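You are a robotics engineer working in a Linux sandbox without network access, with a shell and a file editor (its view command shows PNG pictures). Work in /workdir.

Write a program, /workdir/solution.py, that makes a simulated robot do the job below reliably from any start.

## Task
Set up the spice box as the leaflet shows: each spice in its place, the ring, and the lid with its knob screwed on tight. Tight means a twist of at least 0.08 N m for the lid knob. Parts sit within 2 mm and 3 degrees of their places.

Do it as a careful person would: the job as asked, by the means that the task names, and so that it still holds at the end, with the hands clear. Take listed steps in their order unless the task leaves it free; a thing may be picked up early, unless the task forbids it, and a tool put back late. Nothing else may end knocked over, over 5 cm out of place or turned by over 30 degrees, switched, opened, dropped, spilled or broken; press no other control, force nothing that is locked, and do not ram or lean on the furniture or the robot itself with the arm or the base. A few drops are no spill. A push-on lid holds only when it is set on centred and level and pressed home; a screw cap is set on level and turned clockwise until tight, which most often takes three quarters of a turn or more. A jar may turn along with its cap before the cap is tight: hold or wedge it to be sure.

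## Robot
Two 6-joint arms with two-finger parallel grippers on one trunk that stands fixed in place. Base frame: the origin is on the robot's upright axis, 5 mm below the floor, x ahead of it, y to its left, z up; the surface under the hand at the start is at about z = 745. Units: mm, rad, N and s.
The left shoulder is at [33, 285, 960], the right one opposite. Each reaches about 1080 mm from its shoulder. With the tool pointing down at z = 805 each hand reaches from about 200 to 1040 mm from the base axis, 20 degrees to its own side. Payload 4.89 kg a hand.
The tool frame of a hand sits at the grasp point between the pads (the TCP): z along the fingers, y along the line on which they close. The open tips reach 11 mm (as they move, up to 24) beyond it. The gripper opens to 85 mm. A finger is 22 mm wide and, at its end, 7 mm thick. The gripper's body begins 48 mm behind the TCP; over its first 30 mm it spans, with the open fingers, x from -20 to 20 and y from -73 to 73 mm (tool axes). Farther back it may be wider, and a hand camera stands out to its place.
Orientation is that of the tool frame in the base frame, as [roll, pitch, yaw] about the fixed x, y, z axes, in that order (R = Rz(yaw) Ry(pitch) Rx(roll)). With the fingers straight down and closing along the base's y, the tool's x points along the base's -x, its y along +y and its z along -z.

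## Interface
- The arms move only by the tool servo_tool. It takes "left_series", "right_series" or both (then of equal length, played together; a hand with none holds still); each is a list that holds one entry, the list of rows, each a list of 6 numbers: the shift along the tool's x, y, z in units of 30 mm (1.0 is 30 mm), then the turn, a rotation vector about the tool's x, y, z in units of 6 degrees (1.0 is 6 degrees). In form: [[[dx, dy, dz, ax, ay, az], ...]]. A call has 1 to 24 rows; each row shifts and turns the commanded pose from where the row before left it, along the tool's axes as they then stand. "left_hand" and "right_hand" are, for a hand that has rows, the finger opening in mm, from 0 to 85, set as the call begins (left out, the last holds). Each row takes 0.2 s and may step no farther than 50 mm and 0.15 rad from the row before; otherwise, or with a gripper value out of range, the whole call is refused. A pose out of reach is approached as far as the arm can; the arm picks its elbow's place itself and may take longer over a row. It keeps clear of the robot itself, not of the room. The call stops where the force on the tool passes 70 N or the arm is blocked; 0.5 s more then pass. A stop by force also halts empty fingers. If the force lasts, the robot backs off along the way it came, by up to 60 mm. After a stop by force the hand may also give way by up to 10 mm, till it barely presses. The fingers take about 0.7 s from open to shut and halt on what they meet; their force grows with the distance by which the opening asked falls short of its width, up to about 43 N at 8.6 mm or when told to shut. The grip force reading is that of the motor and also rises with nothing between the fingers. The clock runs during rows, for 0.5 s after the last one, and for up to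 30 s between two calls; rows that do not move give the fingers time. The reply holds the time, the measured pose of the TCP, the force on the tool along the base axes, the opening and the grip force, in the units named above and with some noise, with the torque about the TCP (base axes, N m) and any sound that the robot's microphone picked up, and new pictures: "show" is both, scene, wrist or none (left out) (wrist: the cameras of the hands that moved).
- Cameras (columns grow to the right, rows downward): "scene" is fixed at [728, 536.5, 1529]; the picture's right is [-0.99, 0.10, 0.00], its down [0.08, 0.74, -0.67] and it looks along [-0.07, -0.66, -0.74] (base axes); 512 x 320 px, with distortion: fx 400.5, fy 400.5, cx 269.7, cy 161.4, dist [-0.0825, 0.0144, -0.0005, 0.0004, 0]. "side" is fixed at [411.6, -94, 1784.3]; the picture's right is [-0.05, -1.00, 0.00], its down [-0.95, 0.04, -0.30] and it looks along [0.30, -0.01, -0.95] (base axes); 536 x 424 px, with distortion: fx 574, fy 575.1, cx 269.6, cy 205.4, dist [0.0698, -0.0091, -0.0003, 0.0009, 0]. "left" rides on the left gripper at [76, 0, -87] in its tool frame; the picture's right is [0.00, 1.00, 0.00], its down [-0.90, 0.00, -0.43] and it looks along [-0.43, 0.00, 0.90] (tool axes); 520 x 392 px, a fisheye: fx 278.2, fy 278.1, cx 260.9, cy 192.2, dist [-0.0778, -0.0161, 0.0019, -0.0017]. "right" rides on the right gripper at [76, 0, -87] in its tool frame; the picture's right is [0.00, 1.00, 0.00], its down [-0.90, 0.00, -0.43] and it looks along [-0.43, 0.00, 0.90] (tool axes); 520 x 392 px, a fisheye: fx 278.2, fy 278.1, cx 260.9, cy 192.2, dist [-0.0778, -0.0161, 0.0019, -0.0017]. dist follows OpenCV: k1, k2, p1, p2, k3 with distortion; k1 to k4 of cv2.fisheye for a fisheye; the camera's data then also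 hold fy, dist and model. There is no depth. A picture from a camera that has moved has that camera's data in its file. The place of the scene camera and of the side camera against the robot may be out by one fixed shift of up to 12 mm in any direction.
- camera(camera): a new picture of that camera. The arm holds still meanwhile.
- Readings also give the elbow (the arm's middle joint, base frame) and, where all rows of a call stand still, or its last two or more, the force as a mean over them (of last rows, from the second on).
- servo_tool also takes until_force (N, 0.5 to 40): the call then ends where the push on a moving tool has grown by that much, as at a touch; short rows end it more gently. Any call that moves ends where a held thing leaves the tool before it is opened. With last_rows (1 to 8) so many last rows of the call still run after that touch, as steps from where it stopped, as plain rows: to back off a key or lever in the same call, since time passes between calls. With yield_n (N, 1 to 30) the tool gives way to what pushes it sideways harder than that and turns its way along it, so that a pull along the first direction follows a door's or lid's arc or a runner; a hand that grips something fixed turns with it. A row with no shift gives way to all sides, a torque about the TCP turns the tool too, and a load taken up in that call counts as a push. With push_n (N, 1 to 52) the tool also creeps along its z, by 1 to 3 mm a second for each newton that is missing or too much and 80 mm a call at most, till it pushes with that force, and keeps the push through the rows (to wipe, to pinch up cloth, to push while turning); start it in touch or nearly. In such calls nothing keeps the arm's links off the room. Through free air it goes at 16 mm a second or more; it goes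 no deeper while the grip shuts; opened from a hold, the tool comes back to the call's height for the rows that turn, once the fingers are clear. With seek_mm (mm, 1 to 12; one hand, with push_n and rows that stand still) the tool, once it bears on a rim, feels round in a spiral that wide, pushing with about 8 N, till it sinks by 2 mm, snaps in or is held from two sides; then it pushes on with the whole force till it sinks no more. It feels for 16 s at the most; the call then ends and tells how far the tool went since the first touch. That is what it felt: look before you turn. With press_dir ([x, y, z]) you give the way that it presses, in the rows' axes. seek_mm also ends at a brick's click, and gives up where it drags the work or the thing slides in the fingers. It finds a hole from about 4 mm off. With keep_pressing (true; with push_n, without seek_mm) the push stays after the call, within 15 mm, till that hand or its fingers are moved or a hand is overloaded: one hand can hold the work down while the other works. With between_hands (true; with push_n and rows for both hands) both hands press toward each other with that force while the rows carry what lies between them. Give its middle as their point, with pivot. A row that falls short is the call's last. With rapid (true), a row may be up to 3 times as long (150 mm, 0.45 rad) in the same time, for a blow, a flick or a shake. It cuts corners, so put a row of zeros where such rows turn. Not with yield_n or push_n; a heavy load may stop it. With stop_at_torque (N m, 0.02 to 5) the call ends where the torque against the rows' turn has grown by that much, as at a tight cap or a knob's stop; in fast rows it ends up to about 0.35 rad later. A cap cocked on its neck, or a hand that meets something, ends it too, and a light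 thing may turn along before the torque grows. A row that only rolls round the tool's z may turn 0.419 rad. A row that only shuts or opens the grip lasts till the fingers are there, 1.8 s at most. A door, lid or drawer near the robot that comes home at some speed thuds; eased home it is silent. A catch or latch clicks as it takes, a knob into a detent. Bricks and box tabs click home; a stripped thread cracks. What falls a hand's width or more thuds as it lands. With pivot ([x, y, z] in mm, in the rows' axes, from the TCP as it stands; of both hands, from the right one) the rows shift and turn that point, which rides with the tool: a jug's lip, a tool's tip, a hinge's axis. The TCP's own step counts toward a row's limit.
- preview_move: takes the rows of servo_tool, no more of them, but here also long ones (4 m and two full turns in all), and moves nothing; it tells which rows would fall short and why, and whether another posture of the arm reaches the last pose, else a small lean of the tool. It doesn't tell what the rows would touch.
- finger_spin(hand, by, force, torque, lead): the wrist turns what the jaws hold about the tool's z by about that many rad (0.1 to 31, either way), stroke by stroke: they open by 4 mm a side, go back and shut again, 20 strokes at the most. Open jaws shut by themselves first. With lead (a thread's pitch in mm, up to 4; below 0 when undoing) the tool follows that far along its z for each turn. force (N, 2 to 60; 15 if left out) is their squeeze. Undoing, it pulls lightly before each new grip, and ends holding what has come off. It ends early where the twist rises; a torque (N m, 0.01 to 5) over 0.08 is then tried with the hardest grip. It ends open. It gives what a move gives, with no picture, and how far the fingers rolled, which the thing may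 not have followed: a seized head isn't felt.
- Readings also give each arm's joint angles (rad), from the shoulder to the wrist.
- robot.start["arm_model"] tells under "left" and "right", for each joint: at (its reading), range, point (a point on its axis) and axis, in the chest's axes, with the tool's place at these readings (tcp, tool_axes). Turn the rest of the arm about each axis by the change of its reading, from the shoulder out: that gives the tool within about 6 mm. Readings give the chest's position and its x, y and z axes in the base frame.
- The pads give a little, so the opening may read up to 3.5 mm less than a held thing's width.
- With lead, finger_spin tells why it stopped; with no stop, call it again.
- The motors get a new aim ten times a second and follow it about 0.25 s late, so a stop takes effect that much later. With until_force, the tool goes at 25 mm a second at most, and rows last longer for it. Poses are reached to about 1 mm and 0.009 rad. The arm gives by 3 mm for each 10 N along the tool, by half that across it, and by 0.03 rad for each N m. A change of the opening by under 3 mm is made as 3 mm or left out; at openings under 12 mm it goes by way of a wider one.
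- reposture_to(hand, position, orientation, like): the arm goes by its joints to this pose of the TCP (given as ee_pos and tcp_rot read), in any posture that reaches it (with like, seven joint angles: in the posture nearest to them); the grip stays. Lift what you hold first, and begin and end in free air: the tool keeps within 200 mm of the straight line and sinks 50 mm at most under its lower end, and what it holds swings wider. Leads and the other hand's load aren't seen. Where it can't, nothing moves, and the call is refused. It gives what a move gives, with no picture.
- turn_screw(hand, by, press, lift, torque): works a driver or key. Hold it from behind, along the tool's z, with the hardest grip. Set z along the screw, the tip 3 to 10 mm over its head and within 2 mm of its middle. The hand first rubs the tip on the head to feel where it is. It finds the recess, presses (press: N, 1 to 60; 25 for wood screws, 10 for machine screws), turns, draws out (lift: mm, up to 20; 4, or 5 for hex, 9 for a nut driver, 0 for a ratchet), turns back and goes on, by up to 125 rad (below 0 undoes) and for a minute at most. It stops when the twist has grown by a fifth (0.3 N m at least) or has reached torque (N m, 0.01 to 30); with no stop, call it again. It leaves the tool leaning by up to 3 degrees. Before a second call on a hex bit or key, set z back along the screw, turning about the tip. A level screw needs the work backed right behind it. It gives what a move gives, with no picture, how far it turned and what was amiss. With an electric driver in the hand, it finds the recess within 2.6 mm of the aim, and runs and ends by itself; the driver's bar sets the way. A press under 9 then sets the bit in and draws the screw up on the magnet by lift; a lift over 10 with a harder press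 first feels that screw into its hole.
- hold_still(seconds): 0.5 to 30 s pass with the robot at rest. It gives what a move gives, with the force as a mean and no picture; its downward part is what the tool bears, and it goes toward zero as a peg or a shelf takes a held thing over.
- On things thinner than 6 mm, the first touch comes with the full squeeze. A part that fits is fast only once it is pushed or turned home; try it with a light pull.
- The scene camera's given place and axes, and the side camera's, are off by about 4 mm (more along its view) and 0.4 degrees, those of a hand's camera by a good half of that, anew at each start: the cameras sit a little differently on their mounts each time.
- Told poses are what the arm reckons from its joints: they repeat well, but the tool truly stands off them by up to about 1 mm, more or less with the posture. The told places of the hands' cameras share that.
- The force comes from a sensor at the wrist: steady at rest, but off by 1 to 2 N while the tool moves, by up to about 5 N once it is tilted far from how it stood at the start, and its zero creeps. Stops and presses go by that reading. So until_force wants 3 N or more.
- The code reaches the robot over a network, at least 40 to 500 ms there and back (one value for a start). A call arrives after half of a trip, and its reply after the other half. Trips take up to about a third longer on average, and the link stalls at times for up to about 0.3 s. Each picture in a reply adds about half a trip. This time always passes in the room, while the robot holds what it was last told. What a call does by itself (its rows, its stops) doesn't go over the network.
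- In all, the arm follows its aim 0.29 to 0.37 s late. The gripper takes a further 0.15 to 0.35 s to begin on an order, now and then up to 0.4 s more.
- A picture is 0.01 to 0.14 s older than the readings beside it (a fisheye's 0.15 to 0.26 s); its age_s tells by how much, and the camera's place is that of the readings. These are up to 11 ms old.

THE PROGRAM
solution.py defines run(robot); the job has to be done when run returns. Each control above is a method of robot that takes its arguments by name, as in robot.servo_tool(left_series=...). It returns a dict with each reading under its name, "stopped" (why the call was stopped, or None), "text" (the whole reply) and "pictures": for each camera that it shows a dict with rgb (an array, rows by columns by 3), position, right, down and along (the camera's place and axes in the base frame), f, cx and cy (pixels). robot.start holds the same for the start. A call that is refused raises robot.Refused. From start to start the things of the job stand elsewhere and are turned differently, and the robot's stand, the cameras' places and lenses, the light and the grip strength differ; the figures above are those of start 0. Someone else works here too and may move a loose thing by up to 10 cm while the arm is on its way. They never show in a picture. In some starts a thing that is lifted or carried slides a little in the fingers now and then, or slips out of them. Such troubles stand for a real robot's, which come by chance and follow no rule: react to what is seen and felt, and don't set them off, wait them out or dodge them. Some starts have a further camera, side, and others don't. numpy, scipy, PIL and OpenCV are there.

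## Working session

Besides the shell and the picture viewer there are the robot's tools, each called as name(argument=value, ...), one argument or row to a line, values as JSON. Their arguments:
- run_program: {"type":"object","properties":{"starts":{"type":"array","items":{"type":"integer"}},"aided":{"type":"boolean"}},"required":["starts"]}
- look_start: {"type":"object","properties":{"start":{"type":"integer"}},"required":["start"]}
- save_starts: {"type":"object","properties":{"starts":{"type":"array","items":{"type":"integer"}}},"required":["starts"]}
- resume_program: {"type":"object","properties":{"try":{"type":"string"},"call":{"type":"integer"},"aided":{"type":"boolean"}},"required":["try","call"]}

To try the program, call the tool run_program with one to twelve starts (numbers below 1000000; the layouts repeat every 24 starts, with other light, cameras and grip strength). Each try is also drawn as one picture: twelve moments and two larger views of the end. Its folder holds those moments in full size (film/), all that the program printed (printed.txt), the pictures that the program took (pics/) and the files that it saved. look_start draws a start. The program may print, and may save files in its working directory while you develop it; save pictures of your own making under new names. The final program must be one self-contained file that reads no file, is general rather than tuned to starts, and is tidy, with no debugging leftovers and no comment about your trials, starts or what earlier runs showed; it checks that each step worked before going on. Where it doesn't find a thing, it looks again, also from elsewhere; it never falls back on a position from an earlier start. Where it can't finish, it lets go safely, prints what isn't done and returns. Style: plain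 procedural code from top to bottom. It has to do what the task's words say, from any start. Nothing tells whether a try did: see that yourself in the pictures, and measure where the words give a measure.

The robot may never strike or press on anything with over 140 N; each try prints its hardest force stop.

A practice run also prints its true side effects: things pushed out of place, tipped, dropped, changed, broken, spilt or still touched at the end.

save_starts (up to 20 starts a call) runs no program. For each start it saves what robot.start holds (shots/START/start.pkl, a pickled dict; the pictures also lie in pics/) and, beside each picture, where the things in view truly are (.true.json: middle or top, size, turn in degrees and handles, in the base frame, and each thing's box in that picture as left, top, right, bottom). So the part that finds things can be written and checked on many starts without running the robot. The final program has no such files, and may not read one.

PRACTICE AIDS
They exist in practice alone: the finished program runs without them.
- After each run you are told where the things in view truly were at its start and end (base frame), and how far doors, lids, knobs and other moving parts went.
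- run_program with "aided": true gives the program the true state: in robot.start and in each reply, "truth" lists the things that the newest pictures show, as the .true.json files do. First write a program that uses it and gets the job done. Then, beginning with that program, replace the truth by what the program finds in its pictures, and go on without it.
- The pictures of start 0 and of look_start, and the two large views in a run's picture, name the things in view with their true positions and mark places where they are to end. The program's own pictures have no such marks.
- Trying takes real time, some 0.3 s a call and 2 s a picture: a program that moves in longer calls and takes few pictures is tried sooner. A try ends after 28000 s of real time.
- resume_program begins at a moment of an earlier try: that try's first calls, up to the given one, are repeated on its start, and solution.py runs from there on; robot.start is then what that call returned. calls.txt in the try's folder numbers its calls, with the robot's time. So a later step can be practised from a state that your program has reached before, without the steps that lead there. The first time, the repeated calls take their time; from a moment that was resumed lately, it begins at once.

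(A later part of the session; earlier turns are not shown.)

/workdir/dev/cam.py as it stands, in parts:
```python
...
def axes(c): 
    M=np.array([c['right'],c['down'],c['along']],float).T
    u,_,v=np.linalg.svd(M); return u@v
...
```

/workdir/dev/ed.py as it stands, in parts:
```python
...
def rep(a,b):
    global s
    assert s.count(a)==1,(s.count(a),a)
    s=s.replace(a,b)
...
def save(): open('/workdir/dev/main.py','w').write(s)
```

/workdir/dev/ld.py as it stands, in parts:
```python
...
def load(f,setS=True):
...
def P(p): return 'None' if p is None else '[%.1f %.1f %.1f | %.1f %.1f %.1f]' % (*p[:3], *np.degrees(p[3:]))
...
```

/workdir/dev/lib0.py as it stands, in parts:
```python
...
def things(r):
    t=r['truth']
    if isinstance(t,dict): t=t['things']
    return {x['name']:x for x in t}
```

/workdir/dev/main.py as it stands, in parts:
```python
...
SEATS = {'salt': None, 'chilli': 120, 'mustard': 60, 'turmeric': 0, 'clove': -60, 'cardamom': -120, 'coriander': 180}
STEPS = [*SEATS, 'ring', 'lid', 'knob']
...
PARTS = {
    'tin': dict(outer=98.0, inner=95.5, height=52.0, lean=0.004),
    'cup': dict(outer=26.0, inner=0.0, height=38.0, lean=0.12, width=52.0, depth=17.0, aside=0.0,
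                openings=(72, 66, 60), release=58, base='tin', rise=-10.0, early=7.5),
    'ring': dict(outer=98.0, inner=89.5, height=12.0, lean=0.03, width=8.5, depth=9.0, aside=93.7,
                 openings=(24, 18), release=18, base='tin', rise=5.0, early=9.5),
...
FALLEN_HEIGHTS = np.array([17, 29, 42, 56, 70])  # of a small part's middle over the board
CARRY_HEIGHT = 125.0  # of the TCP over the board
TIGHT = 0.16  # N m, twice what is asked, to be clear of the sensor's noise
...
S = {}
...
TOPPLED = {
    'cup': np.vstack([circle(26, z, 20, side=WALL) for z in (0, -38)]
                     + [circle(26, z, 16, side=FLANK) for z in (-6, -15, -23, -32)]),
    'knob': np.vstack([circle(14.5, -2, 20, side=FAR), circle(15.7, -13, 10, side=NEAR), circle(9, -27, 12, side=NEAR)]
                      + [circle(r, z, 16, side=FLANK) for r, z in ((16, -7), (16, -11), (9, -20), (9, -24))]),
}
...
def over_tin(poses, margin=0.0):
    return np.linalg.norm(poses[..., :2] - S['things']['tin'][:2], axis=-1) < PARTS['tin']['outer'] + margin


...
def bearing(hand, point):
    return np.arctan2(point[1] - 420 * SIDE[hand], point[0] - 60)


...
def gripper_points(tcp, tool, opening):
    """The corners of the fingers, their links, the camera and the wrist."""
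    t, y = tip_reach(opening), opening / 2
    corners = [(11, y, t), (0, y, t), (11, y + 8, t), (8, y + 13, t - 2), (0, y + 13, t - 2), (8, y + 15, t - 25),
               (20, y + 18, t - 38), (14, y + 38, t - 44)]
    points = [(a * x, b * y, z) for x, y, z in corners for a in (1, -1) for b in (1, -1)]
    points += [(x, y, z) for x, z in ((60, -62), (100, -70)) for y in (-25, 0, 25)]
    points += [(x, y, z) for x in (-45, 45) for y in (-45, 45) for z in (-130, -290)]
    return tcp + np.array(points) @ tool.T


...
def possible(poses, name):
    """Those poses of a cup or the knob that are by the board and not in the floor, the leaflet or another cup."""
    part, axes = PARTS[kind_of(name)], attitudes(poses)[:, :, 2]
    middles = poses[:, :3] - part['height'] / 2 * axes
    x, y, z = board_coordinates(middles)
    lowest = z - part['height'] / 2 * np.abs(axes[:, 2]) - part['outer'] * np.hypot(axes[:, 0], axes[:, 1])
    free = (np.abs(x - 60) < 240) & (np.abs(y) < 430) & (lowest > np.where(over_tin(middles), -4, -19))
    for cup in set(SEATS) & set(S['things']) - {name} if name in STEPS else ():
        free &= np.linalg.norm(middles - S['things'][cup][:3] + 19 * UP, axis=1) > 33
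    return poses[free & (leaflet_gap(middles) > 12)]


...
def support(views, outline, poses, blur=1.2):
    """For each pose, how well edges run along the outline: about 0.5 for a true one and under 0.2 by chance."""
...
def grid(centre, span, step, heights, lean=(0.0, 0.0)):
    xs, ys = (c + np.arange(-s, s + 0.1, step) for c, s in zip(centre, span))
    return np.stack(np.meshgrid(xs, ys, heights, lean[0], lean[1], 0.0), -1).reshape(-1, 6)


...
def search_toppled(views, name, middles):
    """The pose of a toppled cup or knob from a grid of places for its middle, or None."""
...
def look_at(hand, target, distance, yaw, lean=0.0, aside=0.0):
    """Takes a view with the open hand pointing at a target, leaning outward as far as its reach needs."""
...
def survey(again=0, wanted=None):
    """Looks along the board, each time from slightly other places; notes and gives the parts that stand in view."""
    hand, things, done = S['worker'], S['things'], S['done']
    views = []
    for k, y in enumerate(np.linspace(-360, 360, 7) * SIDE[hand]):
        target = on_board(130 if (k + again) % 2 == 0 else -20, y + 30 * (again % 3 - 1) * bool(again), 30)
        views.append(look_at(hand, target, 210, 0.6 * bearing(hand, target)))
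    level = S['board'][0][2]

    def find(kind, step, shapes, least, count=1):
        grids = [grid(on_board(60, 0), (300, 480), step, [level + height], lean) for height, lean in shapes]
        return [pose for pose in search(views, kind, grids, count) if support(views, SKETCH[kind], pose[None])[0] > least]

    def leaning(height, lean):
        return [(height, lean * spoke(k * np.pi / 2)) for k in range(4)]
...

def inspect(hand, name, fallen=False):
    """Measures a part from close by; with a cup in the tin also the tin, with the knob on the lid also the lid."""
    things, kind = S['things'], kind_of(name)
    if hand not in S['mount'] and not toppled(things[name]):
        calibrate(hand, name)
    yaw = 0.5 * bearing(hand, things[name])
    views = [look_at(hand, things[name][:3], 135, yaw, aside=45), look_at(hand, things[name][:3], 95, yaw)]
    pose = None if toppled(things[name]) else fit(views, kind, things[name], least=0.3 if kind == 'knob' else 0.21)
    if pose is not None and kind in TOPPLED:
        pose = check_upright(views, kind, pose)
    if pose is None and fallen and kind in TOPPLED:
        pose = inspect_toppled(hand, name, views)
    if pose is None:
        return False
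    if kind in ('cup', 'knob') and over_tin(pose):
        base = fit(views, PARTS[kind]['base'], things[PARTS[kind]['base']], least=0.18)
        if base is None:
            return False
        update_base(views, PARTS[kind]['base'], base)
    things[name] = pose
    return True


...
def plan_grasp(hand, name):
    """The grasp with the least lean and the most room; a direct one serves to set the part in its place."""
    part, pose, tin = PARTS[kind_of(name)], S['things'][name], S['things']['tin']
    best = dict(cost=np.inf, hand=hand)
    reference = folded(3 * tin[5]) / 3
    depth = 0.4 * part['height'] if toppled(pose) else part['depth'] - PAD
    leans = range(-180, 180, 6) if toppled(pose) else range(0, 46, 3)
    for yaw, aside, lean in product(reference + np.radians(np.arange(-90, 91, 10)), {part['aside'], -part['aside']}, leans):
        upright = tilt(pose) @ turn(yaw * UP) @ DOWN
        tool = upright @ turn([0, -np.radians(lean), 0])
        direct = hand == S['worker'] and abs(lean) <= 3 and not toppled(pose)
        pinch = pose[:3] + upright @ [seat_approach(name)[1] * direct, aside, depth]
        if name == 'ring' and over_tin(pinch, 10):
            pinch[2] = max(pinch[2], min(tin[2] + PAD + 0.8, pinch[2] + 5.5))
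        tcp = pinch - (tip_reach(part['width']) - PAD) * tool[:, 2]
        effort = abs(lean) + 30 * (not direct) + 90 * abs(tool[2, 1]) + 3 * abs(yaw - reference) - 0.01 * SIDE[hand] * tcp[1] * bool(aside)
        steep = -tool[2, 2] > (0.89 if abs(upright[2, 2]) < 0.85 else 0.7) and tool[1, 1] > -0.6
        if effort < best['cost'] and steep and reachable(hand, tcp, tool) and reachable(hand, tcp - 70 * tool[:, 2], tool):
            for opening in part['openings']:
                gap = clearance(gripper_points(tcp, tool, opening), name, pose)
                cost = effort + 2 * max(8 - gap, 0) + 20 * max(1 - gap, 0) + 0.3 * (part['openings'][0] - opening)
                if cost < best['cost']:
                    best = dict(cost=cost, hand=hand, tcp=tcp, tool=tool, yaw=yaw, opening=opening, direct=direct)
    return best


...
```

```bash
cd /workdir && sed -n '800,$p' dev/main.py; cat dev/hook.py dev/exp3.py dev/par.py dev/ld.py dev/ed.py dev/insp.py
```

```text
def hand_pose(place, yaw):
    """The TCP and attitude that bring the held part to a pose, as nearly upright as the hand's room to lean allows."""
    held = S['held']
    righting = np.clip(swing(held['axis'], -UP), [-0.3, -0.62, 0], [0.3, 0.8, 0])
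    tool = tilt(place) @ turn(yaw * UP) @ DOWN @ turn(righting)
    return place[:3] - tool @ held['offset'], tool


def hover(tcp, tool, above=0.0):
    """Carries the held part to over a pose; tells whether it is still held, and notes where it fell if not."""
    hand, name = S['held']['hand'], S['held']['name']
    travel(hand, np.r_[tcp[:2], on_board(0, 0, CARRY_HEIGHT + above)[2]], tool)
    if not holding():
        S['things'][name] = np.r_[measured(hand)[0][:2], S['things'][name][2:]]
    return holding()


def set_aside():
    """Stands the held part upright on a free spot of the board, within easy reach of the working hand."""
    hand, name = S['held']['hand'], S['held']['name']
    part = PARTS[kind_of(name)]
    rim = circle(part['outer'], -part['height'], 16)[:, :3]
    spots = []
    for x in range(-70, 171, 20):
        for y in range(-320, 321, 20):
            place = np.r_[on_board(x, y, part['height']), 0, 0, 0]
            if not reachable(S['worker'], place[:3] + [25, 0, 80], DOWN):
                continue
            for yaw in bearing(hand, place) + np.array([0, -0.5, 0.5, -1.2, 1.2]):
                tcp, tool = hand_pose(place, yaw)
                if reachable(hand, tcp + 90 * UP, tool):
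                    points = np.vstack([gripper_points(tcp, tool, part['release']), rim + place[:3]])
                    gap = min(clearance(points, name, place), 30) - 100 * over_tin(place)
                    spots.append((0.02 * np.linalg.norm(tcp - measured(hand)[0]) - gap, place, yaw))
    spots.sort(key=lambda spot: spot[0])
    for _ in range(3):
        if not spots:
            break
        _, place, yaw = spots[0]
        if not hover(*hand_pose(place, yaw)):
            break
        see_held()
        tcp, tool = hand_pose(place, yaw)
        if not hover(tcp, tool):
            break
        if feel(hand, tcp, tool, 20, 20) < 14 or not holding():
            S['things'][name] = place
            break
        spots = [spot for spot in spots if np.linalg.norm(spot[1] - place) > 80]
    kept = holding()
    let_go(hand, part['release'] + 4)
    return kept


def see_base(view, name):
    """The pose of the part that the held one goes on, also if it has been moved, or None."""
    last = S['things'][name]
    pose = fit([view], name, last)
    if pose is None:
        for guess in search([view], name, [grid(last, (130, 130), 5, last[2] + np.array([-10, 0, 16]))]):
            pose = fit([view], name, guess)
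    return pose


def lower_in(tcp, tool):
    """Lowers the held part to its place by touch; tells whether it got there or is out of the fingers."""
    hand, name = S['held']['hand'], S['held']['name']
    early = PARTS[kind_of(name)]['early']
    left = feel(hand, tcp, tool, 20 if name == 'lid' else 12, 4)
    if name == 'knob' and early < left < 22 and holding():
        # The knob stands on the tip of its stud: feel round for the hole.
        outcome = servo(hand, [STILL] * 2, push_n=8, seek_mm=5)
        left = 0.0 if 'two sides' in (outcome or '') else measured(hand)[0][2] - tcp[2]
    return left < early or not holding()


def set_in(yaw):
    """Carries the held part over its place, aims it by what the camera sees of both, and lowers it in."""
    hand, name = S['held']['hand'], S['held']['name']
    part = PARTS[kind_of(name)]
    above, misses, arrived = 60 * (name == 'lid'), 0, False

    def aim():
        return hand_pose(place_of(name), yaw if seat_approach(name)[0] is None else seat_approach(name)[0])

    for _ in range(7):
        if arrived or misses == 3 or not hover(*aim(), above):
            break
        view = see_held()
        base = see_base(view, part['base'])
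        if base is None:
            above = (above + 45) % 135
        elif name == 'knob' and misses and base[2] > S['things']['lid'][2] + 6:
            # The lid has come up with the knob, so the knob is on its stud.
            tcp, tool = measured(hand)
            feel(hand, tcp + (S['things']['lid'] - base)[:3], tool, 6, 4)
            arrived = True
        else:
            update_base([view], part['base'], base)
            if np.hypot(*(aim()[0] - measured(hand)[0])[:2]) < 12 and hover(*aim()):
                arrived = lower_in(*aim())
                misses += not arrived
    if arrived:
        S['things'][name] = place_of(name)
    if arrived or not holding():
        let_go(hand, part['release'])
    else:
        set_aside()
    return arrived


def put_in_place(name):
    """Brings one part to its place, looking before each grasp and after each release."""
    searches, last = 0, None
    for _ in range(16):
        if name in S['things']:
            hand = min((plan_grasp(hand, name) for hand in SIDE), key=lambda plan: plan['cost'])['hand']
            if inspect(hand, name, searches > 0):
                if seated(name):
                    return True
                plan = plan_grasp(hand, name)
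                if plan['cost'] < np.inf and grasp(name, plan):
                    searches = 0
                    if set_in(plan['yaw']) if plan['direct'] else set_aside():
                        continue
        if searches == 0:
            last = S['things'].get(name, np.r_[on_board(150, 0, 35), 0, 0, 0])
        searches += 1
        look_for(name, last, searches)
    return False


def tighten():
    """Screws the knob down stroke by stroke. Pushing on it holds the lid against turning along."""
    hand, part = S['worker'], PARTS['knob']
    tin, knob = S['things']['tin'], S['things']['knob']
    # Turning about the tin's middle keeps the lid centred on it.
    tcp = np.r_[knob[:2] + np.clip(tin[:2] - knob[:2], -1.2, 1.2), knob[2] - part['depth'] + tip_reach(part['width'])]
    start = turn((S['reading'][hand + '_joint angles'][0] + np.radians(150)) * UP) @ DOWN
    travel(hand, tcp + 45 * UP, start, part['release'])
    if feel(hand, tcp, start, 6) > 3:
        let_go(hand, part['release'])
        return False
    tight = False
    for push in (11, 11, 11, 14, 18, 22, 22, 22):
        servo(hand, [STILL] * 2, part['width'] - 12)
        if abs(S['reading'][hand + '_opening'] - part['width']) > 3.5:
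            break
        servo(hand, [STILL] * 3, push_n=push)
        idle = S['reading'][hand + '_ft_torque'][2]
        if servo(hand, [[0, 0, 0, 0, 0, 12.25 / 6]] * 24, push_n=push, stop_at_torque=0.15):
            servo(hand, [[0, 0, 0, 0, 0, 2 / 6]] * 2 + [STILL] * 2, push_n=push + 1, keep_pressing=True)
            tight = S['reading'][hand + '_ft_torque'][2] - idle > TIGHT
        servo(hand, [[0, 0, -0.1, 0, 0, 0], STILL], part['release'])
        if tight:
            break
        rolled = Rotation.from_matrix(start.T @ measured(hand)[1]).as_rotvec()[2]
        rolled = np.degrees((rolled + 0.3) % (2 * np.pi) - 0.3)
        servo(hand, [[0, 0, 0, 0, 0, float(-rolled / 16 / 6)]] * 16)
        S['aim'].pop(hand, None)
        move(hand, [(tcp, start, 10)], rest=1)
    let_go(hand, part['release'])
    return tight


def screw_home():
    """Tightens the knob and sees that it has gone down on a lid that still sits in its place."""
    hand, things = S['worker'], S['things']
    for _ in range(3):
        if tighten() and inspect(hand, 'lid') and inspect(hand, 'knob'):
            if seated('lid') and seated('knob') and things['knob'][2] < place_of('knob')[2] - 1.6:
                return True
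        if not put_in_place('knob'):
            break
    return False


def assemble():
    """Takes the steps in their order; a part that is found out of its place is taken up again."""
    survey()
    for _ in range(2 * len(STEPS)):
        waiting = [name for name in STEPS if name not in S['done']]
        if not waiting or not put_in_place(waiting[0]) or (waiting[0] == 'knob' and not screw_home()):
            return
        S['done'].add(waiting[0])


def run(robot):
    S.clear()
    S.update(robot=robot, reading=robot.start, aim={}, parked=set(), mount={}, things={}, done=set(), held=None, board=None)
    if find_tin():
        assemble()
    for hand in SIDE:
        park(hand)
    missing = [name for name in STEPS if name not in S['done']]
    print('Not done: ' + ', '.join(missing) if missing else 'The spice box is set up.')


# ======== dev hook ========
import pickle as _pk, time as _tm
np.set_printoptions(precision=2, suppress=True, linewidth=200)
_L = {'f': None, 'n': 0, 'depth': 0, 'truth': {}, 'calls': 0}
_TN = {'tin': 'spice tin', 'ring': 'sealing ring', 'lid': 'glazed lid', 'knob': 'lid knob'}
def _log(*a):
    if _L['f'] is None: _L['f'] = open('log.txt', 'w')
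    print('%6.1f c%d %s' % (S.get('reading', {}).get('t', 0), _L['calls'], '  ' * _L['depth']), *a, file=_L['f'], flush=True)
def _p(p): return 'None' if p is None else '[%.1f %.1f %.1f | %.1f %.1f %.1f]' % (*p[:3], *np.degrees(p[3:]))
def _t(name):
    t = _L['truth'].get(_TN.get(name, name + ' cup'))
    return '' if t is None else 'TRUE %s top %s tilt %s yaw %s' % (t['centre'], t['foot_top_z'][1], t['tilt'], t['yaw'])
def _wrap(name, before=None, after=None):
    f = globals()[name]
    def g(*a, **k):
        if before: _log(name, before(*a, **k))
        _L['depth'] += 1
        try: r = f(*a, **k)
        finally: _L['depth'] -= 1
        if after: _log(name, '->', after(r, *a, **k))
        return r
    globals()[name] = g
class _Robot:
    def __init__(s, r): s.r = r; s.start = r.start; s.Refused = r.Refused
    def camera(s, **k):
        r = s.r.camera(**k); _L['n'] += 1; _L['calls'] += 1; h = k['camera']
        t = r.get('truth') or []
        if isinstance(t, dict): t = t['things']
        _L['truth'].update({x['name']: x for x in t})
        d = dict(r); d['state'] = {k: v for k, v in S['reading'].items() if k != 'pictures'}
        d['S'] = {k: v for k, v in S.items() if k not in ('robot', 'reading')}
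        _pk.dump(d, open('v%03d.pkl' % _L['n'], 'wb'))
        _log('pic', _L['n'], h, np.array(S['reading'][h + '_ee_pos']))
        return r
    def servo_tool(s, **k):
        r = s.r.servo_tool(**k); _L['calls'] += 1; h = 'left' if 'left_series' in k else 'right'
        x = [l for l in r['text'].split('\n') if l and not l.startswith(('left', 'right', 'chest', 't:', 'truth'))]
        o = {a: b for a, b in k.items() if 'series' not in a}
        if r['stopped'] or set(o) - {h + '_hand'} or any('sound' in l or 'hear' in l for l in x) or (h + '_hand' in o and not np.any(k[h + '_series'])):
            _log('servo', h[0], o, np.array(r[h + '_ee_pos']), 'yaw %.0f' % np.degrees(r[h + '_tcp_rot'][2] % (2 * np.pi) - np.pi), 'F', r[h + '_ft_force'], 'T', r[h + '_ft_torque'], 'op', r[h + '_opening'], r[h + '_grip_force'], 'STOP ' + r['stopped'][:90] if r['stopped'] else '', [l[:200] for l in x if not r['stopped'] or r['stopped'] not in l])
        return r
_wrap('fit', None, lambda r, v, k, g, *a, **kw: '%s %s from %s sup %s' % (k, _p(r), _p(g), '' if r is None else [round(float(support([w], SKETCH[k], r[None])[0]), 2) for w in v]))
_wrap('calibrate', lambda h, n: (h, n), lambda r, h, n: (bool(r), S['mount'].get(h)))
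_wrap('survey', lambda *a: a, lambda r, *a: ''.join('\n            %s %s %s' % (n, _p(p), _t(n)) for n, p in r[1].items()))
_wrap('inspect', lambda h, n, *a: (h, n), lambda r, h, n, *a: '%s %s %s' % (r, _p(S['things'][n]), _t(n)))
_wrap('seated', None, lambda r, n, *a: '%s %s err %s' % (n, r, _p(S['things'][n] - place_of(n))))
_wrap('grasp', lambda n, p: '%s %s cost %.1f yaw %.0f op %d direct %s tcp %s z %s' % (n, p['hand'], p['cost'], np.degrees(p['yaw']), p['opening'], p['direct'], p['tcp'], p['tool'][:, 2]), lambda r, n, p: (r, S['held'] and (S['held']['offset'], S['held']['axis'])))
_wrap('see_held', None, lambda r: '%s %s op %s %s' % (S['held']['offset'], S['held']['axis'], S['reading'][S['held']['hand'] + '_opening'], _t(S['held']['name'])))
_wrap('see_base', None, lambda r, v, n: '%s %s %s' % (r is not None, _p(r), _t(n)))
_wrap('search_toppled', None, lambda r, v, n, g: '%s %.2f %s' % (_p(r), 0 if r is None else support(v, TOPPLED[kind_of(n)], r[None])[0], _t(n)))
_wrap('feel', None, lambda r, h, g, *a: 'left %.1f xy %s' % (r, measured(h)[0][:2] - g[:2]))
for _n in ('set_in', 'set_aside', 'tighten', 'find_tin', 'screw_home'): _wrap(_n, lambda *a: '', lambda r, *a: r)
_wrap('put_in_place', lambda n: n.upper(), lambda r, n: (n, r))
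_run = run
def run(robot):
    _run(_Robot(robot))

_set_in2 = set_in
_SAB = {}
def set_in(yaw):
    name, hand, T = S['held']['name'], S['held']['hand'], S['things']
    rng = _SAB.setdefault('rng', np.random.default_rng(int(S['robot'].start['right_ee_pos'][0] * 10) + _SEED))
    _SAB[name] = _SAB.get(name, 0) + 1
    if _SAB[name] > (1 if name in SEATS else _NDROP) or (name in SEATS and rng.random() > _PCUP): return _set_in2(yaw)
    way = (place_of(name) - T[name])[:2]; L = np.linalg.norm(way)
    d = L - rng.uniform(70, 135) if name in SEATS else L - rng.uniform(60, 140) if name == 'knob' else rng.uniform(10, 150)
    xy = T[name][:2] + way / L * np.clip(d, 0, L)
    if hover(*hand_pose(np.r_[xy, 800, 0, 0, 0], yaw)):
        servo(hand, [STILL] * 8, 70 if name in SEATS else 50 if name == 'knob' else 24)
    S['held'] = None
    T[name] = np.r_[measured(hand)[0][:2], T[name][2:]]
    take_view(hand)
    _log('DROP', name, xy, _t(name))
    return False
_SEED, _NDROP, _PCUP = 1, 1, 0.6
import pickle,sys,numpy as np,cv2
sys.path.insert(0,'/workdir/dev')
import main as M
from main import *
np.set_printoptions(precision=2, suppress=True, linewidth=200)
def load(f,setS=True):
    d=pickle.load(open(f,'rb'))
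    h=list(d['pictures'])[0]
    if setS:
        S.clear(); S.update(d['S']); S['reading']=d['state']
    st=d['state']
    tcp=np.array(st[h+'_ee_pos'],float); tool=Rotation.from_euler('xyz',st[h+'_tcp_rot']).as_matrix()
    v=make_view(d['pictures'][h],tcp,tool,st[h+'_opening'],d['S']['mount'].get(h,np.zeros(6)))
    t=d.get('truth') or []
    if isinstance(t,dict): t=t['things']
    v['truth']={x['name']:x for x in t}; v['tcp']=tcp; v['hand']=h; v['S']=d['S']
    return v
def P(p): return 'None' if p is None else '[%.1f %.1f %.1f | %.1f %.1f %.1f]' % (*p[:3], *np.degrees(p[3:]))
def held_guess(v):
    h=v['S']['held']; return np.r_[v['tcp']+v['tool']@h['offset'],swing(UP,v['tool']@h['axis'])[:2],0.]
def show(v,items=(),s=2):
    im=(255*(v['rgb']/255)**.75).astype(np.uint8)[...,::-1].copy()
    im=cv2.resize(im,None,fx=s,fy=s,interpolation=cv2.INTER_CUBIC)
    for o,p,c in items:
        u,w,_,_,f=draw(v,o,np.array(p,float)[None])
        for a,b in zip(u[0][f[0]],w[0][f[0]]): cv2.circle(im,(int((a+.5)*s),int((b+.5)*s)),1,c,-1)
    return im[::-1,::-1].copy()
import re
s=open('/workdir/dev/main.py').read()
def rep(a,b):
    global s
    assert s.count(a)==1,(s.count(a),a)
    s=s.replace(a,b)
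def fun(name,text):
    global s
    m=re.search(r'^def %s\(.*?(?=\n\n\n|\Z)'%name,s,re.S|re.M)
    assert m,name
    s=s[:m.start()]+text.strip('\n')+('\n' if m.end()==len(s) else '')+s[m.end():]
def save(): open('/workdir/dev/main.py','w').write(s)
import glob,re,pickle
def inspections(pat):
    C=[]
    for d in sorted(glob.glob(pat)):
        cur=None
        if not glob.glob(d+'/log.txt'): continue
        for l in open(d+'/log.txt'):
            m=re.search(r"inspect \('(\w+)', '(\w+)'\)",l)
            if m: cur=dict(d=d,name=m.group(2),pics=[])
            if 'calibrate ->' in l and cur: cur['pics']=[]
            m=re.search(r' pic (\d+) ',l)
            if m and cur: cur['pics'].append('%s/v%03d.pkl'%(d,int(m.group(1))))
            if 'inspect ->' in l and cur:
                m=re.search(r'inspect -> (\w+) \[(.*?)\] TRUE (\[.*?\]) top (\S+) tilt (\d+)',l)
                if m: cur.update(ok=m.group(1)=='True',pose=[float(x) for x in m.group(2).replace('|','').split()],c=eval(m.group(3)),top=float(m.group(4)),tilt=int(m.group(5))); C.append(cur)
                cur=None
    return C
```

```bash
cd /workdir && ls runs | tail -12; cat dev/f.sh; awk '/put_in_place KNOB/,0' runs/020_start61/log.txt | bash dev/f.sh | cut -c1-200 | head -70
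```

```text
017_start54
018_start49
019_start34
019_start51
019_start54
019_start58
020_start60
020_start61
020_start62
020_start63
020_start64
020_start65
grep -v -E "^ {10,}[a-z]" | sed -e 's/  */ /g' -e "s/ \[\]$//" -e 's/STOP stopped in row/STOP/' -e 's/(.* hand): the force on the tool changed by as much as was asked; the//' -e 's/ from \[[^]]*\]//' -e 's/^ *[0-9.]* //' | awk '/ pic /{p=p" "$3; next} {print $0, (p?"pics"p:""); p=""}' | cut -c1-${W:-200}
c560 put_in_place KNOB 
c560 inspect ('right', 'knob') 
c564 fit -> knob [847.1 -49.8 781.0 | 0.0 0.0 0.0] sup [0.55, 0.51] pics 185 186
c564 search_toppled -> [853.6 -48.8 766.9 | -20.5 132.2 0.0] 0.55 TRUE [847.0, -49.0, 768.0] top 781.0 tilt 0 yaw 113.0 
c564 inspect -> True [847.1 -49.8 781.0 | 0.0 0.0 0.0] TRUE [847.0, -49.0, 768.0] top 781.0 tilt 0 yaw 113.0 
c564 seated -> knob False err [154.7 -21.3 -64.9 | 0.1 -0.1 -10.5] 
c564 grasp knob right cost 0.0 yaw 11 op 54 direct True tcp [847.15 -49.77 786.59] z [ 0. 0. -1.] 
c566 servo r {'until_force': 4.5} [846.9 -49.4 786.6] yaw 10 F [-0.4, 0.2, -0.5] T [-0.01, -0.07, 0.01] op 54.3 0.0 
c566 feel -> left 0.0 xy [-0.25 0.37] 
c567 servo r {'right_hand': 19.5} [846.9 -49.3 786.6] yaw 10 F [-0.3, 0.2, -0.1] T [0.0, -0.04, 0.0] op 31.2 21.8 
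c567 grasp -> (True, (array([-0.16, -0. , 5.63]), array([ 0., 0., -1.]))) 
c570 servo r {'right_hand': 50.0} [809.9 -44.6 878.8] yaw 10 F [0.2, 0.5, -1.0] T [-0.03, 0.03, -0.01] op 50.2 0.1 
c571 DROP knob [810.12 -44.67] TRUE [810.0, -44.0, 768.0] top 781.0 tilt 0 yaw 109.0 pics 187
c571 survey (1, 'knob') 
c585 survey ->  pics 188 189 190 191 192 193 194
c585 search_toppled -> None 0.00 TRUE [810.0, -44.0, 768.0] top 781.0 tilt 0 yaw 109.0 
c585 inspect ('right', 'knob') 
c589 fit -> knob None sup  pics 195 196
c593 search_toppled -> None 0.00 TRUE [810.0, -44.0, 768.0] top 781.0 tilt 0 yaw 109.0 pics 197 198
c593 inspect -> False [809.9 -44.6 781.0 | 0.0 0.0 0.0] TRUE [810.0, -44.0, 768.0] top 781.0 tilt 0 yaw 109.0 
c593 survey (2, 'knob') 
c607 survey ->  pics 199 200 201 202 203 204 205
c607 search_toppled -> None 0.00 TRUE [810.0, -44.0, 768.0] top 781.0 tilt 0 yaw 109.0 
c607 inspect ('right', 'knob') 
c611 fit -> knob None sup  pics 206 207
c615 search_toppled -> None 0.00 TRUE [810.0, -44.0, 768.0] top 781.0 tilt 0 yaw 109.0 pics 208 209
c615 inspect -> False [809.9 -44.6 781.0 | 0.0 0.0 0.0] TRUE [810.0, -44.0, 768.0] top 781.0 tilt 0 yaw 109.0 
c615 survey (3, 'knob') 
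c629 survey ->  pics 210 211 212 213 214 215 216
c629 search_toppled -> None 0.00 TRUE [810.0, -44.0, 768.0] top 781.0 tilt 0 yaw 109.0 
c629 inspect ('right', 'knob') 
c633 fit -> knob None sup  pics 217 218
c637 search_toppled -> None 0.00 TRUE [810.0, -44.0, 768.0] top 781.0 tilt 0 yaw 109.0 pics 219 220
c637 inspect -> False [809.9 -44.6 781.0 | 0.0 0.0 0.0] TRUE [810.0, -44.0, 768.0] top 781.0 tilt 0 yaw 109.0 
c637 survey (4, 'knob') 
c651 survey ->  pics 221 222 223 224 225 226 227
c651 search_toppled -> None 0.00 TRUE [810.0, -44.0, 768.0] top 781.0 tilt 0 yaw 109.0 
c651 inspect ('right', 'knob') 
c655 fit -> knob None sup  pics 228 229
c659 search_toppled -> None 0.00 TRUE [810.0, -44.0, 768.0] top 781.0 tilt 0 yaw 109.0 pics 230 231
c659 inspect -> False [809.9 -44.6 781.0 | 0.0 0.0 0.0] TRUE [810.0, -44.0, 768.0] top 781.0 tilt 0 yaw 109.0 
c659 survey (5, 'knob') 
c673 survey ->  pics 232 233 234 235 236 237 238
c673 search_toppled -> None 0.00 TRUE [810.0, -44.0, 768.0] top 781.0 tilt 0 yaw 109.0 
c673 inspect ('right', 'knob') 
c677 fit -> knob None sup  pics 239 240
c681 search_toppled -> None 0.00 TRUE [810.0, -44.0, 768.0] top 781.0 tilt 0 yaw 109.0 pics 241 242
c681 inspect -> False [809.9 -44.6 781.0 | 0.0 0.0 0.0] TRUE [810.0, -44.0, 768.0] top 781.0 tilt 0 yaw 109.0 
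c681 survey (6, 'knob') 
c695 survey ->  pics 243 244 245 246 247 248 249
c695 search_toppled -> None 0.00 TRUE [810.0, -44.0, 768.0] top 781.0 tilt 0 yaw 109.0 
c695 inspect ('right', 'knob') 
c699 fit -> knob None sup  pics 250 251
c703 search_toppled -> None 0.00 TRUE [810.0, -44.0, 768.0] top 781.0 tilt 0 yaw 109.0 pics 252 253
c703 inspect -> False [809.9 -44.6 781.0 | 0.0 0.0 0.0] TRUE [810.0, -44.0, 768.0] top 781.0 tilt 0 yaw 109.0 
c703 survey (7, 'knob') 
c717 survey ->  pics 254 255 256 257 258 259 260
c717 search_toppled -> None 0.00 TRUE [810.0, -44.0, 768.0] top 781.0 tilt 0 yaw 109.0 
c717 inspect ('right', 'knob') 
c721 fit -> knob None sup  pics 261 262
c725 search_toppled -> None 0.00 TRUE [810.0, -44.0, 768.0] top 781.0 tilt 0 yaw 109.0 pics 263 264
c725 inspect -> False [809.9 -44.6 781.0 | 0.0 0.0 0.0] TRUE [810.0, -44.0, 768.0] top 781.0 tilt 0 yaw 109.0 
c725 survey (8, 'knob') 
c739 survey ->  pics 265 266 267 268 269 270 271
c739 search_toppled -> None 0.00 TRUE [810.0, -44.0, 768.0] top 781.0 tilt 0 yaw 109.0 
c739 inspect ('right', 'knob') 
c743 fit -> knob None sup  pics 272 273
c747 search_toppled -> None 0.00 TRUE [810.0, -44.0, 768.0] top 781.0 tilt 0 yaw 109.0 pics 274 275
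c747 inspect -> False [809.9 -44.6 781.0 | 0.0 0.0 0.0] TRUE [810.0, -44.0, 768.0] top 781.0 tilt 0 yaw 109.0 
c747 survey (9, 'knob') 
```

```bash
cd /workdir && awk '/DROP turmeric/,0' runs/020_start64/log.txt | bash dev/f.sh | cut -c1-180 | head -24; python - <<'E'
import pickle,glob
f=sorted(glob.glob('shots/*/start.pkl'))[0]
d=pickle.load(open(f,'rb'))
for j in d['arm_model']['right']['joints'] if 'joints' in d['arm_model']['right'] else d['arm_model']['right']: print(j)
E
```

```text
c247 DROP turmeric [802.25 -92.84] TRUE [799.0, -136.0, 780.0] top 810.0 tilt 90 yaw -176.0 
c247 survey (1, 'turmeric') 
c261 seated -> clove False err [136.3 -53.6 -3.2 | 0.3 -0.2 -2.8] pics 88 89 90 91 92 93 94
c261 seated -> cardamom False err [188.8 205.2 -3.7 | -2.7 0.4 -2.8] 
c261 seated -> coriander False err [242.6 -273.8 -2.2 | -1.0 -1.5 -2.8] 
c261 seated -> mustard True err [-0.3 1.7 -0.9 | -7.4 7.1 -2.8] 
c261 seated -> chilli True err [-1.4 1.4 -0.5 | 0.9 1.7 -2.8] 
c261 seated -> salt True err [-0.3 1.9 -0.5 | 2.0 0.4 -2.8] 
c261 survey ->  
c261 search_toppled -> [804.8 -155.3 778.0 | 88.3 13.3 -0.0] 0.45 TRUE [799.0, -136.0, 780.0] top 810.0 tilt 90 yaw -176.0 
c261 inspect ('right', 'turmeric') 
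c269 search_toppled -> [817.2 -224.4 814.0 | -22.8 -39.4 0.0] 0.52 TRUE [799.0, -136.0, 780.0] top 810.0 tilt 90 yaw -176.0 pics 95 96 97 98
c273 search_toppled -> [830.7 -239.2 823.0 | -6.4 -33.2 0.0] 0.48 TRUE [799.0, -136.0, 780.0] top 810.0 tilt 90 yaw -176.0 pics 99 100
c273 inspect -> True [830.7 -239.2 823.0 | -6.4 -33.2 0.0] TRUE [799.0, -136.0, 780.0] top 810.0 tilt 90 yaw -176.0 
c273 seated -> turmeric False err [90.5 -107.9 29.4 | -6.5 -33.2 -2.8] 
c273 grasp turmeric right cost 45.8 yaw -7 op 72 direct False tcp [ 833.99 -239.61 823.18] z [ 0.36 -0.08 -0.93] 
c275 servo r {'until_force': 4.5} [ 834. -239.9 823.1] yaw -7 F [1.5, -1.2, -0.2] T [0.19, 0.17, 0.04] op 72.0 0.0 
c275 feel -> left -0.1 xy [ 0.01 -0.29] 
c276 servo r {'right_hand': 40.0} [ 834. -239.9 823. ] yaw -7 F [1.6, -0.9, -0.1] T [0.15, 0.19, 0.03] op 40.0 0.1 
c277 servo r {'right_hand': 72.0} [ 834. -239.9 823. ] yaw -7 F [1.7, -1.1, 0.0] T [0.18, 0.2, 0.04] op 72.0 0.0 
c278 grasp -> (False, None) 
c278 survey (2, 'turmeric') 
c292 seated -> cardamom False err [188.2 205.0 -3.5 | 0.5 -1.4 -2.9] pics 101 102 103 104 105 106 107
c292 seated -> clove False err [135.9 -53.7 -3.7 | 0.6 -0.3 -2.9] 
at
range
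point
axis
slides
tcp
tool_axes
```

```bash
cd /workdir/dev && python - <<'E'
from ed import *
rep('''    """Those poses of a cup or the knob that are by the board and not in the floor, the leaflet or another cup."""''',
    '''    """Those poses of a cup or the knob that are by the board and not in the air, the floor, the leaflet or another cup."""''')
rep('''    for cup in set(SEATS) & set(S['things']) - {name} if name in STEPS else ():''',
    '''    free &= over_tin(middles, 10) | (axes[:, 2] > 0.95) | (lowest < 14)
    for cup in set(SEATS) & set(S['things']) - {name} if name in STEPS else ():''')
rep('''CARRY_HEIGHT = 125.0''','''LOOK_ROLLS = (0.0, 0.0, 1.5, -1.5)  # turns of the hand for one look after the other, to see behind the tin
CARRY_HEIGHT = 125.0''')
rep("look_at(hand, target, 210, 0.6 * bearing(hand, target))","look_at(hand, target, 210, 0.6 * bearing(hand, target) + LOOK_ROLLS[again % 4])")
rep("def inspect(hand, name, fallen=False):","def inspect(hand, name, again=0):")
rep("    yaw = 0.5 * bearing(hand, things[name])\n","    yaw = 0.5 * bearing(hand, things[name]) + LOOK_ROLLS[again % 4]\n")
rep("if pose is None and fallen and kind in TOPPLED:","if pose is None and again and kind in TOPPLED:")
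rep("if inspect(hand, name, searches > 0):","if inspect(hand, name, searches):")
rep("(20, y + 18, t - 38), (14, y + 38, t - 44)]\n    points","(20, y + 18, t - 38), (14, y + 38, t - 44), (20, y, t - 49)]\n    points")
rep("else range(0, 46, 3)","else range(-9, 46, 3)")
save()
E
python - <<'E'
import pickle,glob
f=sorted(glob.glob('/workdir/shots/*/start.pkl'))[0]
d=pickle.load(open(f,'rb'))
print(d['arm_model']['right']['range'])
import sys; sys.path.insert(0,'/workdir/dev')
from ld import *
vs=[load('/workdir/runs/020_start64/v%03d.pkl'%i) for i in range(95,99)]
pose=S['things']['turmeric']
r=search_toppled(vs,'turmeric',grid(pose,(70,70),4,S['board'][0][2]+FALLEN_HEIGHTS)); print(P(r), support(vs,TOPPLED['cup'],r[None]) if r is not None else '')
E
cat mkres.py build.sh
```

```text
[[-2.96706, 2.96706], [-1.65806, 1.95477], [0.0, 0.0], [0.03491, 2.86234], [-1.15192, 4.76475], [-2.96706, 2.96706], [-3.05433, 3.05433]]
[800.9 -116.7 776.4 | -89.0 -9.5 0.0] [0.46]
# mkres.py STEP rundirs... -> dev/res.py : restores the state at the start of STEP
import sys,re,pickle,base64
step=sys.argv[1]; D={}
for d in sys.argv[2:]:
    for l in open(d+'/log.txt'):
        m=re.search(r' pic (\d+) ',l)
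        if m: n=int(m.group(1))
        if 'put_in_place '+step.upper() in l:
            x=pickle.load(open('%s/v%03d.pkl'%(d,n),'rb')); D[tuple(x['state']['right_ee_pos'])]=x['S']; print(d,l.split()[1]); break
open('dev/res.py','w').write('''
import base64 as _b
_D = _pk.loads(_b.b64decode(%r))
def find_tin():
    k = min(_D, key=lambda k: np.linalg.norm(np.array(k) - S['reading']['right_ee_pos']))
    S.update(_D[k]); S['aim'] = {}
    for n in STEPS[:STEPS.index(%r)]: S['done'].add(n); S['things'][n] = place_of(n)
    return True
'''%(base64.b64encode(pickle.dumps(D)),step))
#!/bin/bash
cd /workdir; cat dev/main.py dev/hook.py $@ > solution.py; python -c "import solution" && echo built
```

```bash
cd /workdir/dev && python - <<'E'
from ed import *
rep('''    free &= over_tin(middles, 10) | (axes[:, 2] > 0.95) | (lowest < 14)
''','''    over_lid = np.linalg.norm((poses - S['things'].get('lid', np.inf))[:, :2], axis=1) < PARTS['lid']['outer']
    free &= over_tin(middles, 10) | (axes[:, 2] > 0.95) | (lowest < 12 + PARTS['lid']['height'] * over_lid)
''')
save()
E
cat > mkres2.py <<'E'
# mkres2.py pkl... -> dev/res.py : restores the state saved with those pictures
import sys,pickle,base64
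D={}
for f in sys.argv[1:]:
    x=pickle.load(open(f,'rb')); D[tuple(x['state']['right_ee_pos'])+tuple(x['state']['left_ee_pos'])]=x['S']
open('/workdir/dev/res.py','w').write('''
import base64 as _b
_D = _pk.loads(_b.b64decode(%r))
def find_tin():
    k = min(_D, key=lambda k: np.linalg.norm(np.array(k) - np.r_[S['reading']['right_ee_pos'], S['reading']['left_ee_pos']]))
    S.update(_D[k]); S['aim'] = {}
    return True
'''%(base64.b64encode(pickle.dumps(D)),))
E
cd /workdir; python dev/mkres2.py runs/020_start61/v187.pkl runs/020_start64/v087.pkl && bash dev/build.sh dev/res.py; sed -n '569,573p' runs/020_start61/calls.txt | cut -c1-100;  sed -n '245,249p' runs/020_start64/calls.txt | cut -c1-100
```

```text
built
569 1129.3 s servo_tool
570 1132.4 s servo_tool
571 1132.5 s camera
572 1135.7 s servo_tool
573 1135.8 s camera
245 487.0 s servo_tool
246 489.9 s servo_tool
247 490.1 s camera
248 493.0 s servo_tool
249 493.2 s camera
```

resume_program(
  try="020_start61",
  call=571,
  aided=true,
)

```text
start 61: the program ran to its end; ended at 1448 s after 133 calls; force stops 0; side effects: none; picture: runs/021_start61/film.png
truly, at the start (base frame, mm): spice tin middle [694.0, -27.0, 780.0], turned -80.0 degrees; salt cup middle [801.0, 216.0, 773.0], turned -77.0 degrees; turmeric cup middle [828.0, 61.0, 773.0], turned -104.0 degrees; mustard cup middle [894.0, -194.0, 773.0], turned 100.0 degrees; chilli cup middle [803.0, 308.0, 773.0], turned 100.0 degrees; coriander cup middle [977.0, -305.0, 770.0], turned -89.0 degrees; cardamom cup middle [833.0, 140.0, 773.0], turned 100.0 degrees; clove cup middle [879.0, -111.0, 773.0], turned 100.0 degrees; sealing ring middle [651.0, 209.0, 760.0], turned 100.0 degrees; glazed lid middle [737.0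, -263.0, 771.0], turned 100.0 degrees; lid knob middle [847.0, -49.0, 768.0], turned 113.0 degrees; spice board middle [745.0, -18.0, 749.0], turned -80.0 degrees; napkin middle [716.0, 471.0, 770.0], its own corners [[844.0, 449.0, 745.0], [719.0, 459.0, 745.0], [660.0, 406.0, 745.0], [726.0, 575.0, 747.0]], 20% lying open
truly, at the end (base frame, mm): spice tin middle [690.0, -27.0, 780.0], turned -80.0 degrees; salt cup middle [690.0, -27.0, 777.0], turned -135.0 degrees; turmeric cup middle [753.0, -16.0, 777.0], turned 37.0 degrees; mustard cup middle [712.0, 34.0, 777.0], turned 157.0 degrees; chilli cup middle [649.0, 22.0, 777.0], turned -57.0 degrees; coriander cup middle [628.0, -38.0, 777.0], turned -106.0 degrees; cardamom cup middle [669.0, -86.0, 777.0], turned 100.0 degrees; clove cup middle [732.0, -76.0, 777.0], turned 43.0 degrees; sealing ring middle [690.0, -27.0, 805.0], turned 100.0 degrees; glazed lid middle [691.0, -27.0, 812.0], turned 106.0 degrees; lid knob middle [691.0, -27.0, 830.0], turned 115.0 degrees; pump cover middle [473.0, 650.0, 757.0], turned 99.0 degrees; pump impeller middle [389.0, 637.0, 760.0], turned 119.0 degrees; napkin middle [716.0, 471.0, 770.0], its own corners [[844.0, 449.0, 745.0], [719.0, 459.0, 745.0], [660.0, 406.0, 745.0], [726.0, 575.0, 747.0]], 20% lying open; bearing ring middle [557.0, 663.0, 749.0], turned 99.0 degrees; knurled nut middle [636.0, 676.0, 754.0], turned 99.0 degrees
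The spice box is set up.
```

resume_program(
  try="020_start64",
  call=247,
  aided=true,
)

```text
start 64: the program ran to its end; ended at 1868 s after 498 calls; force stops 0; side effects: none; picture: runs/022_start64/film.png
truly, at the start (base frame, mm): spice tin middle [674.0, -134.0, 780.0], turned -87.0 degrees; salt cup middle [830.0, 99.0, 773.0], turned 93.0 degrees; turmeric cup middle [838.0, -71.0, 773.0], turned 93.0 degrees; mustard cup middle [850.0, -326.0, 773.0], turned 93.0 degrees; chilli cup middle [770.0, 189.0, 773.0], turned -115.0 degrees; coriander cup middle [854.0, -410.0, 773.0], turned 93.0 degrees; cardamom cup middle [834.0, 14.0, 773.0], turned 93.0 degrees; clove cup middle [846.0, -241.0, 773.0], turned 93.0 degrees; sealing ring middle [624.0, 88.0, 760.0], turned -175.0 degrees; glazed lid middle [676.0, -392.0, 770.0], turned -87.0 degrees; lid knob middle [842.0, -156.0, 767.0], turned 93.0 degrees; napkin middle [749.0, 359.0, 769.0], its own corners [[875.0, 324.0, 744.0], [751.0, 347.0, 744.0], [687.0, 301.0, 744.0], [771.0, 462.0, 746.0]], 20% lying open; spice board middle [726.0, -131.0, 749.0], turned -87.0 degrees; knurled nut middle [693.0, 572.0, 753.0], turned 93.0 degrees; bearing ring middle [613.0, 568.0, 749.0], turned 93.0 degrees; pump cover middle [528.0, 564.0, 757.0], turned 93.0 degrees
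truly, at the end (base frame, mm): spice tin middle [674.0, -134.0, 780.0], turned -87.0 degrees; salt cup middle [674.0, -133.0, 777.0], turned 92.0 degrees; turmeric cup middle [800.0, -136.0, 780.0], turned -173.0 degrees; mustard cup middle [703.0, -77.0, 777.0], turned -168.0 degrees; chilli cup middle [639.0, -79.0, 777.0], turned -178.0 degrees; coriander cup middle [854.0, -410.0, 773.0], turned 93.0 degrees; cardamom cup middle [834.0, 14.0, 773.0], turned 93.0 degrees; clove cup middle [846.0, -241.0, 773.0], turned 93.0 degrees; sealing ring middle [624.0, 88.0, 760.0], turned -175.0 degrees; glazed lid middle [676.0, -392.0, 770.0], turned -87.0 degrees; lid knob middle [844.0, -157.0, 767.0], turned 97.0 degrees; pump impeller middle [443.0, 560.0, 760.0], turned 113.0 degrees; pump cover middle [528.0, 564.0, 757.0], turned 93.0 degrees; bearing ring middle [613.0, 568.0, 749.0], turned 93.0 degrees; knurled nut middle [693.0, 572.0, 753.0], turned 93.0 degrees; napkin middle [749.0, 359.0, 769.0], its own corners [[875.0, 324.0, 744.0], [751.0, 347.0, 744.0], [687.0, 301.0, 744.0], [771.0, 462.0, 746.0]], 20% lying open
Not done: turmeric, clove, cardamom, coriander, ring, lid, knob
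```

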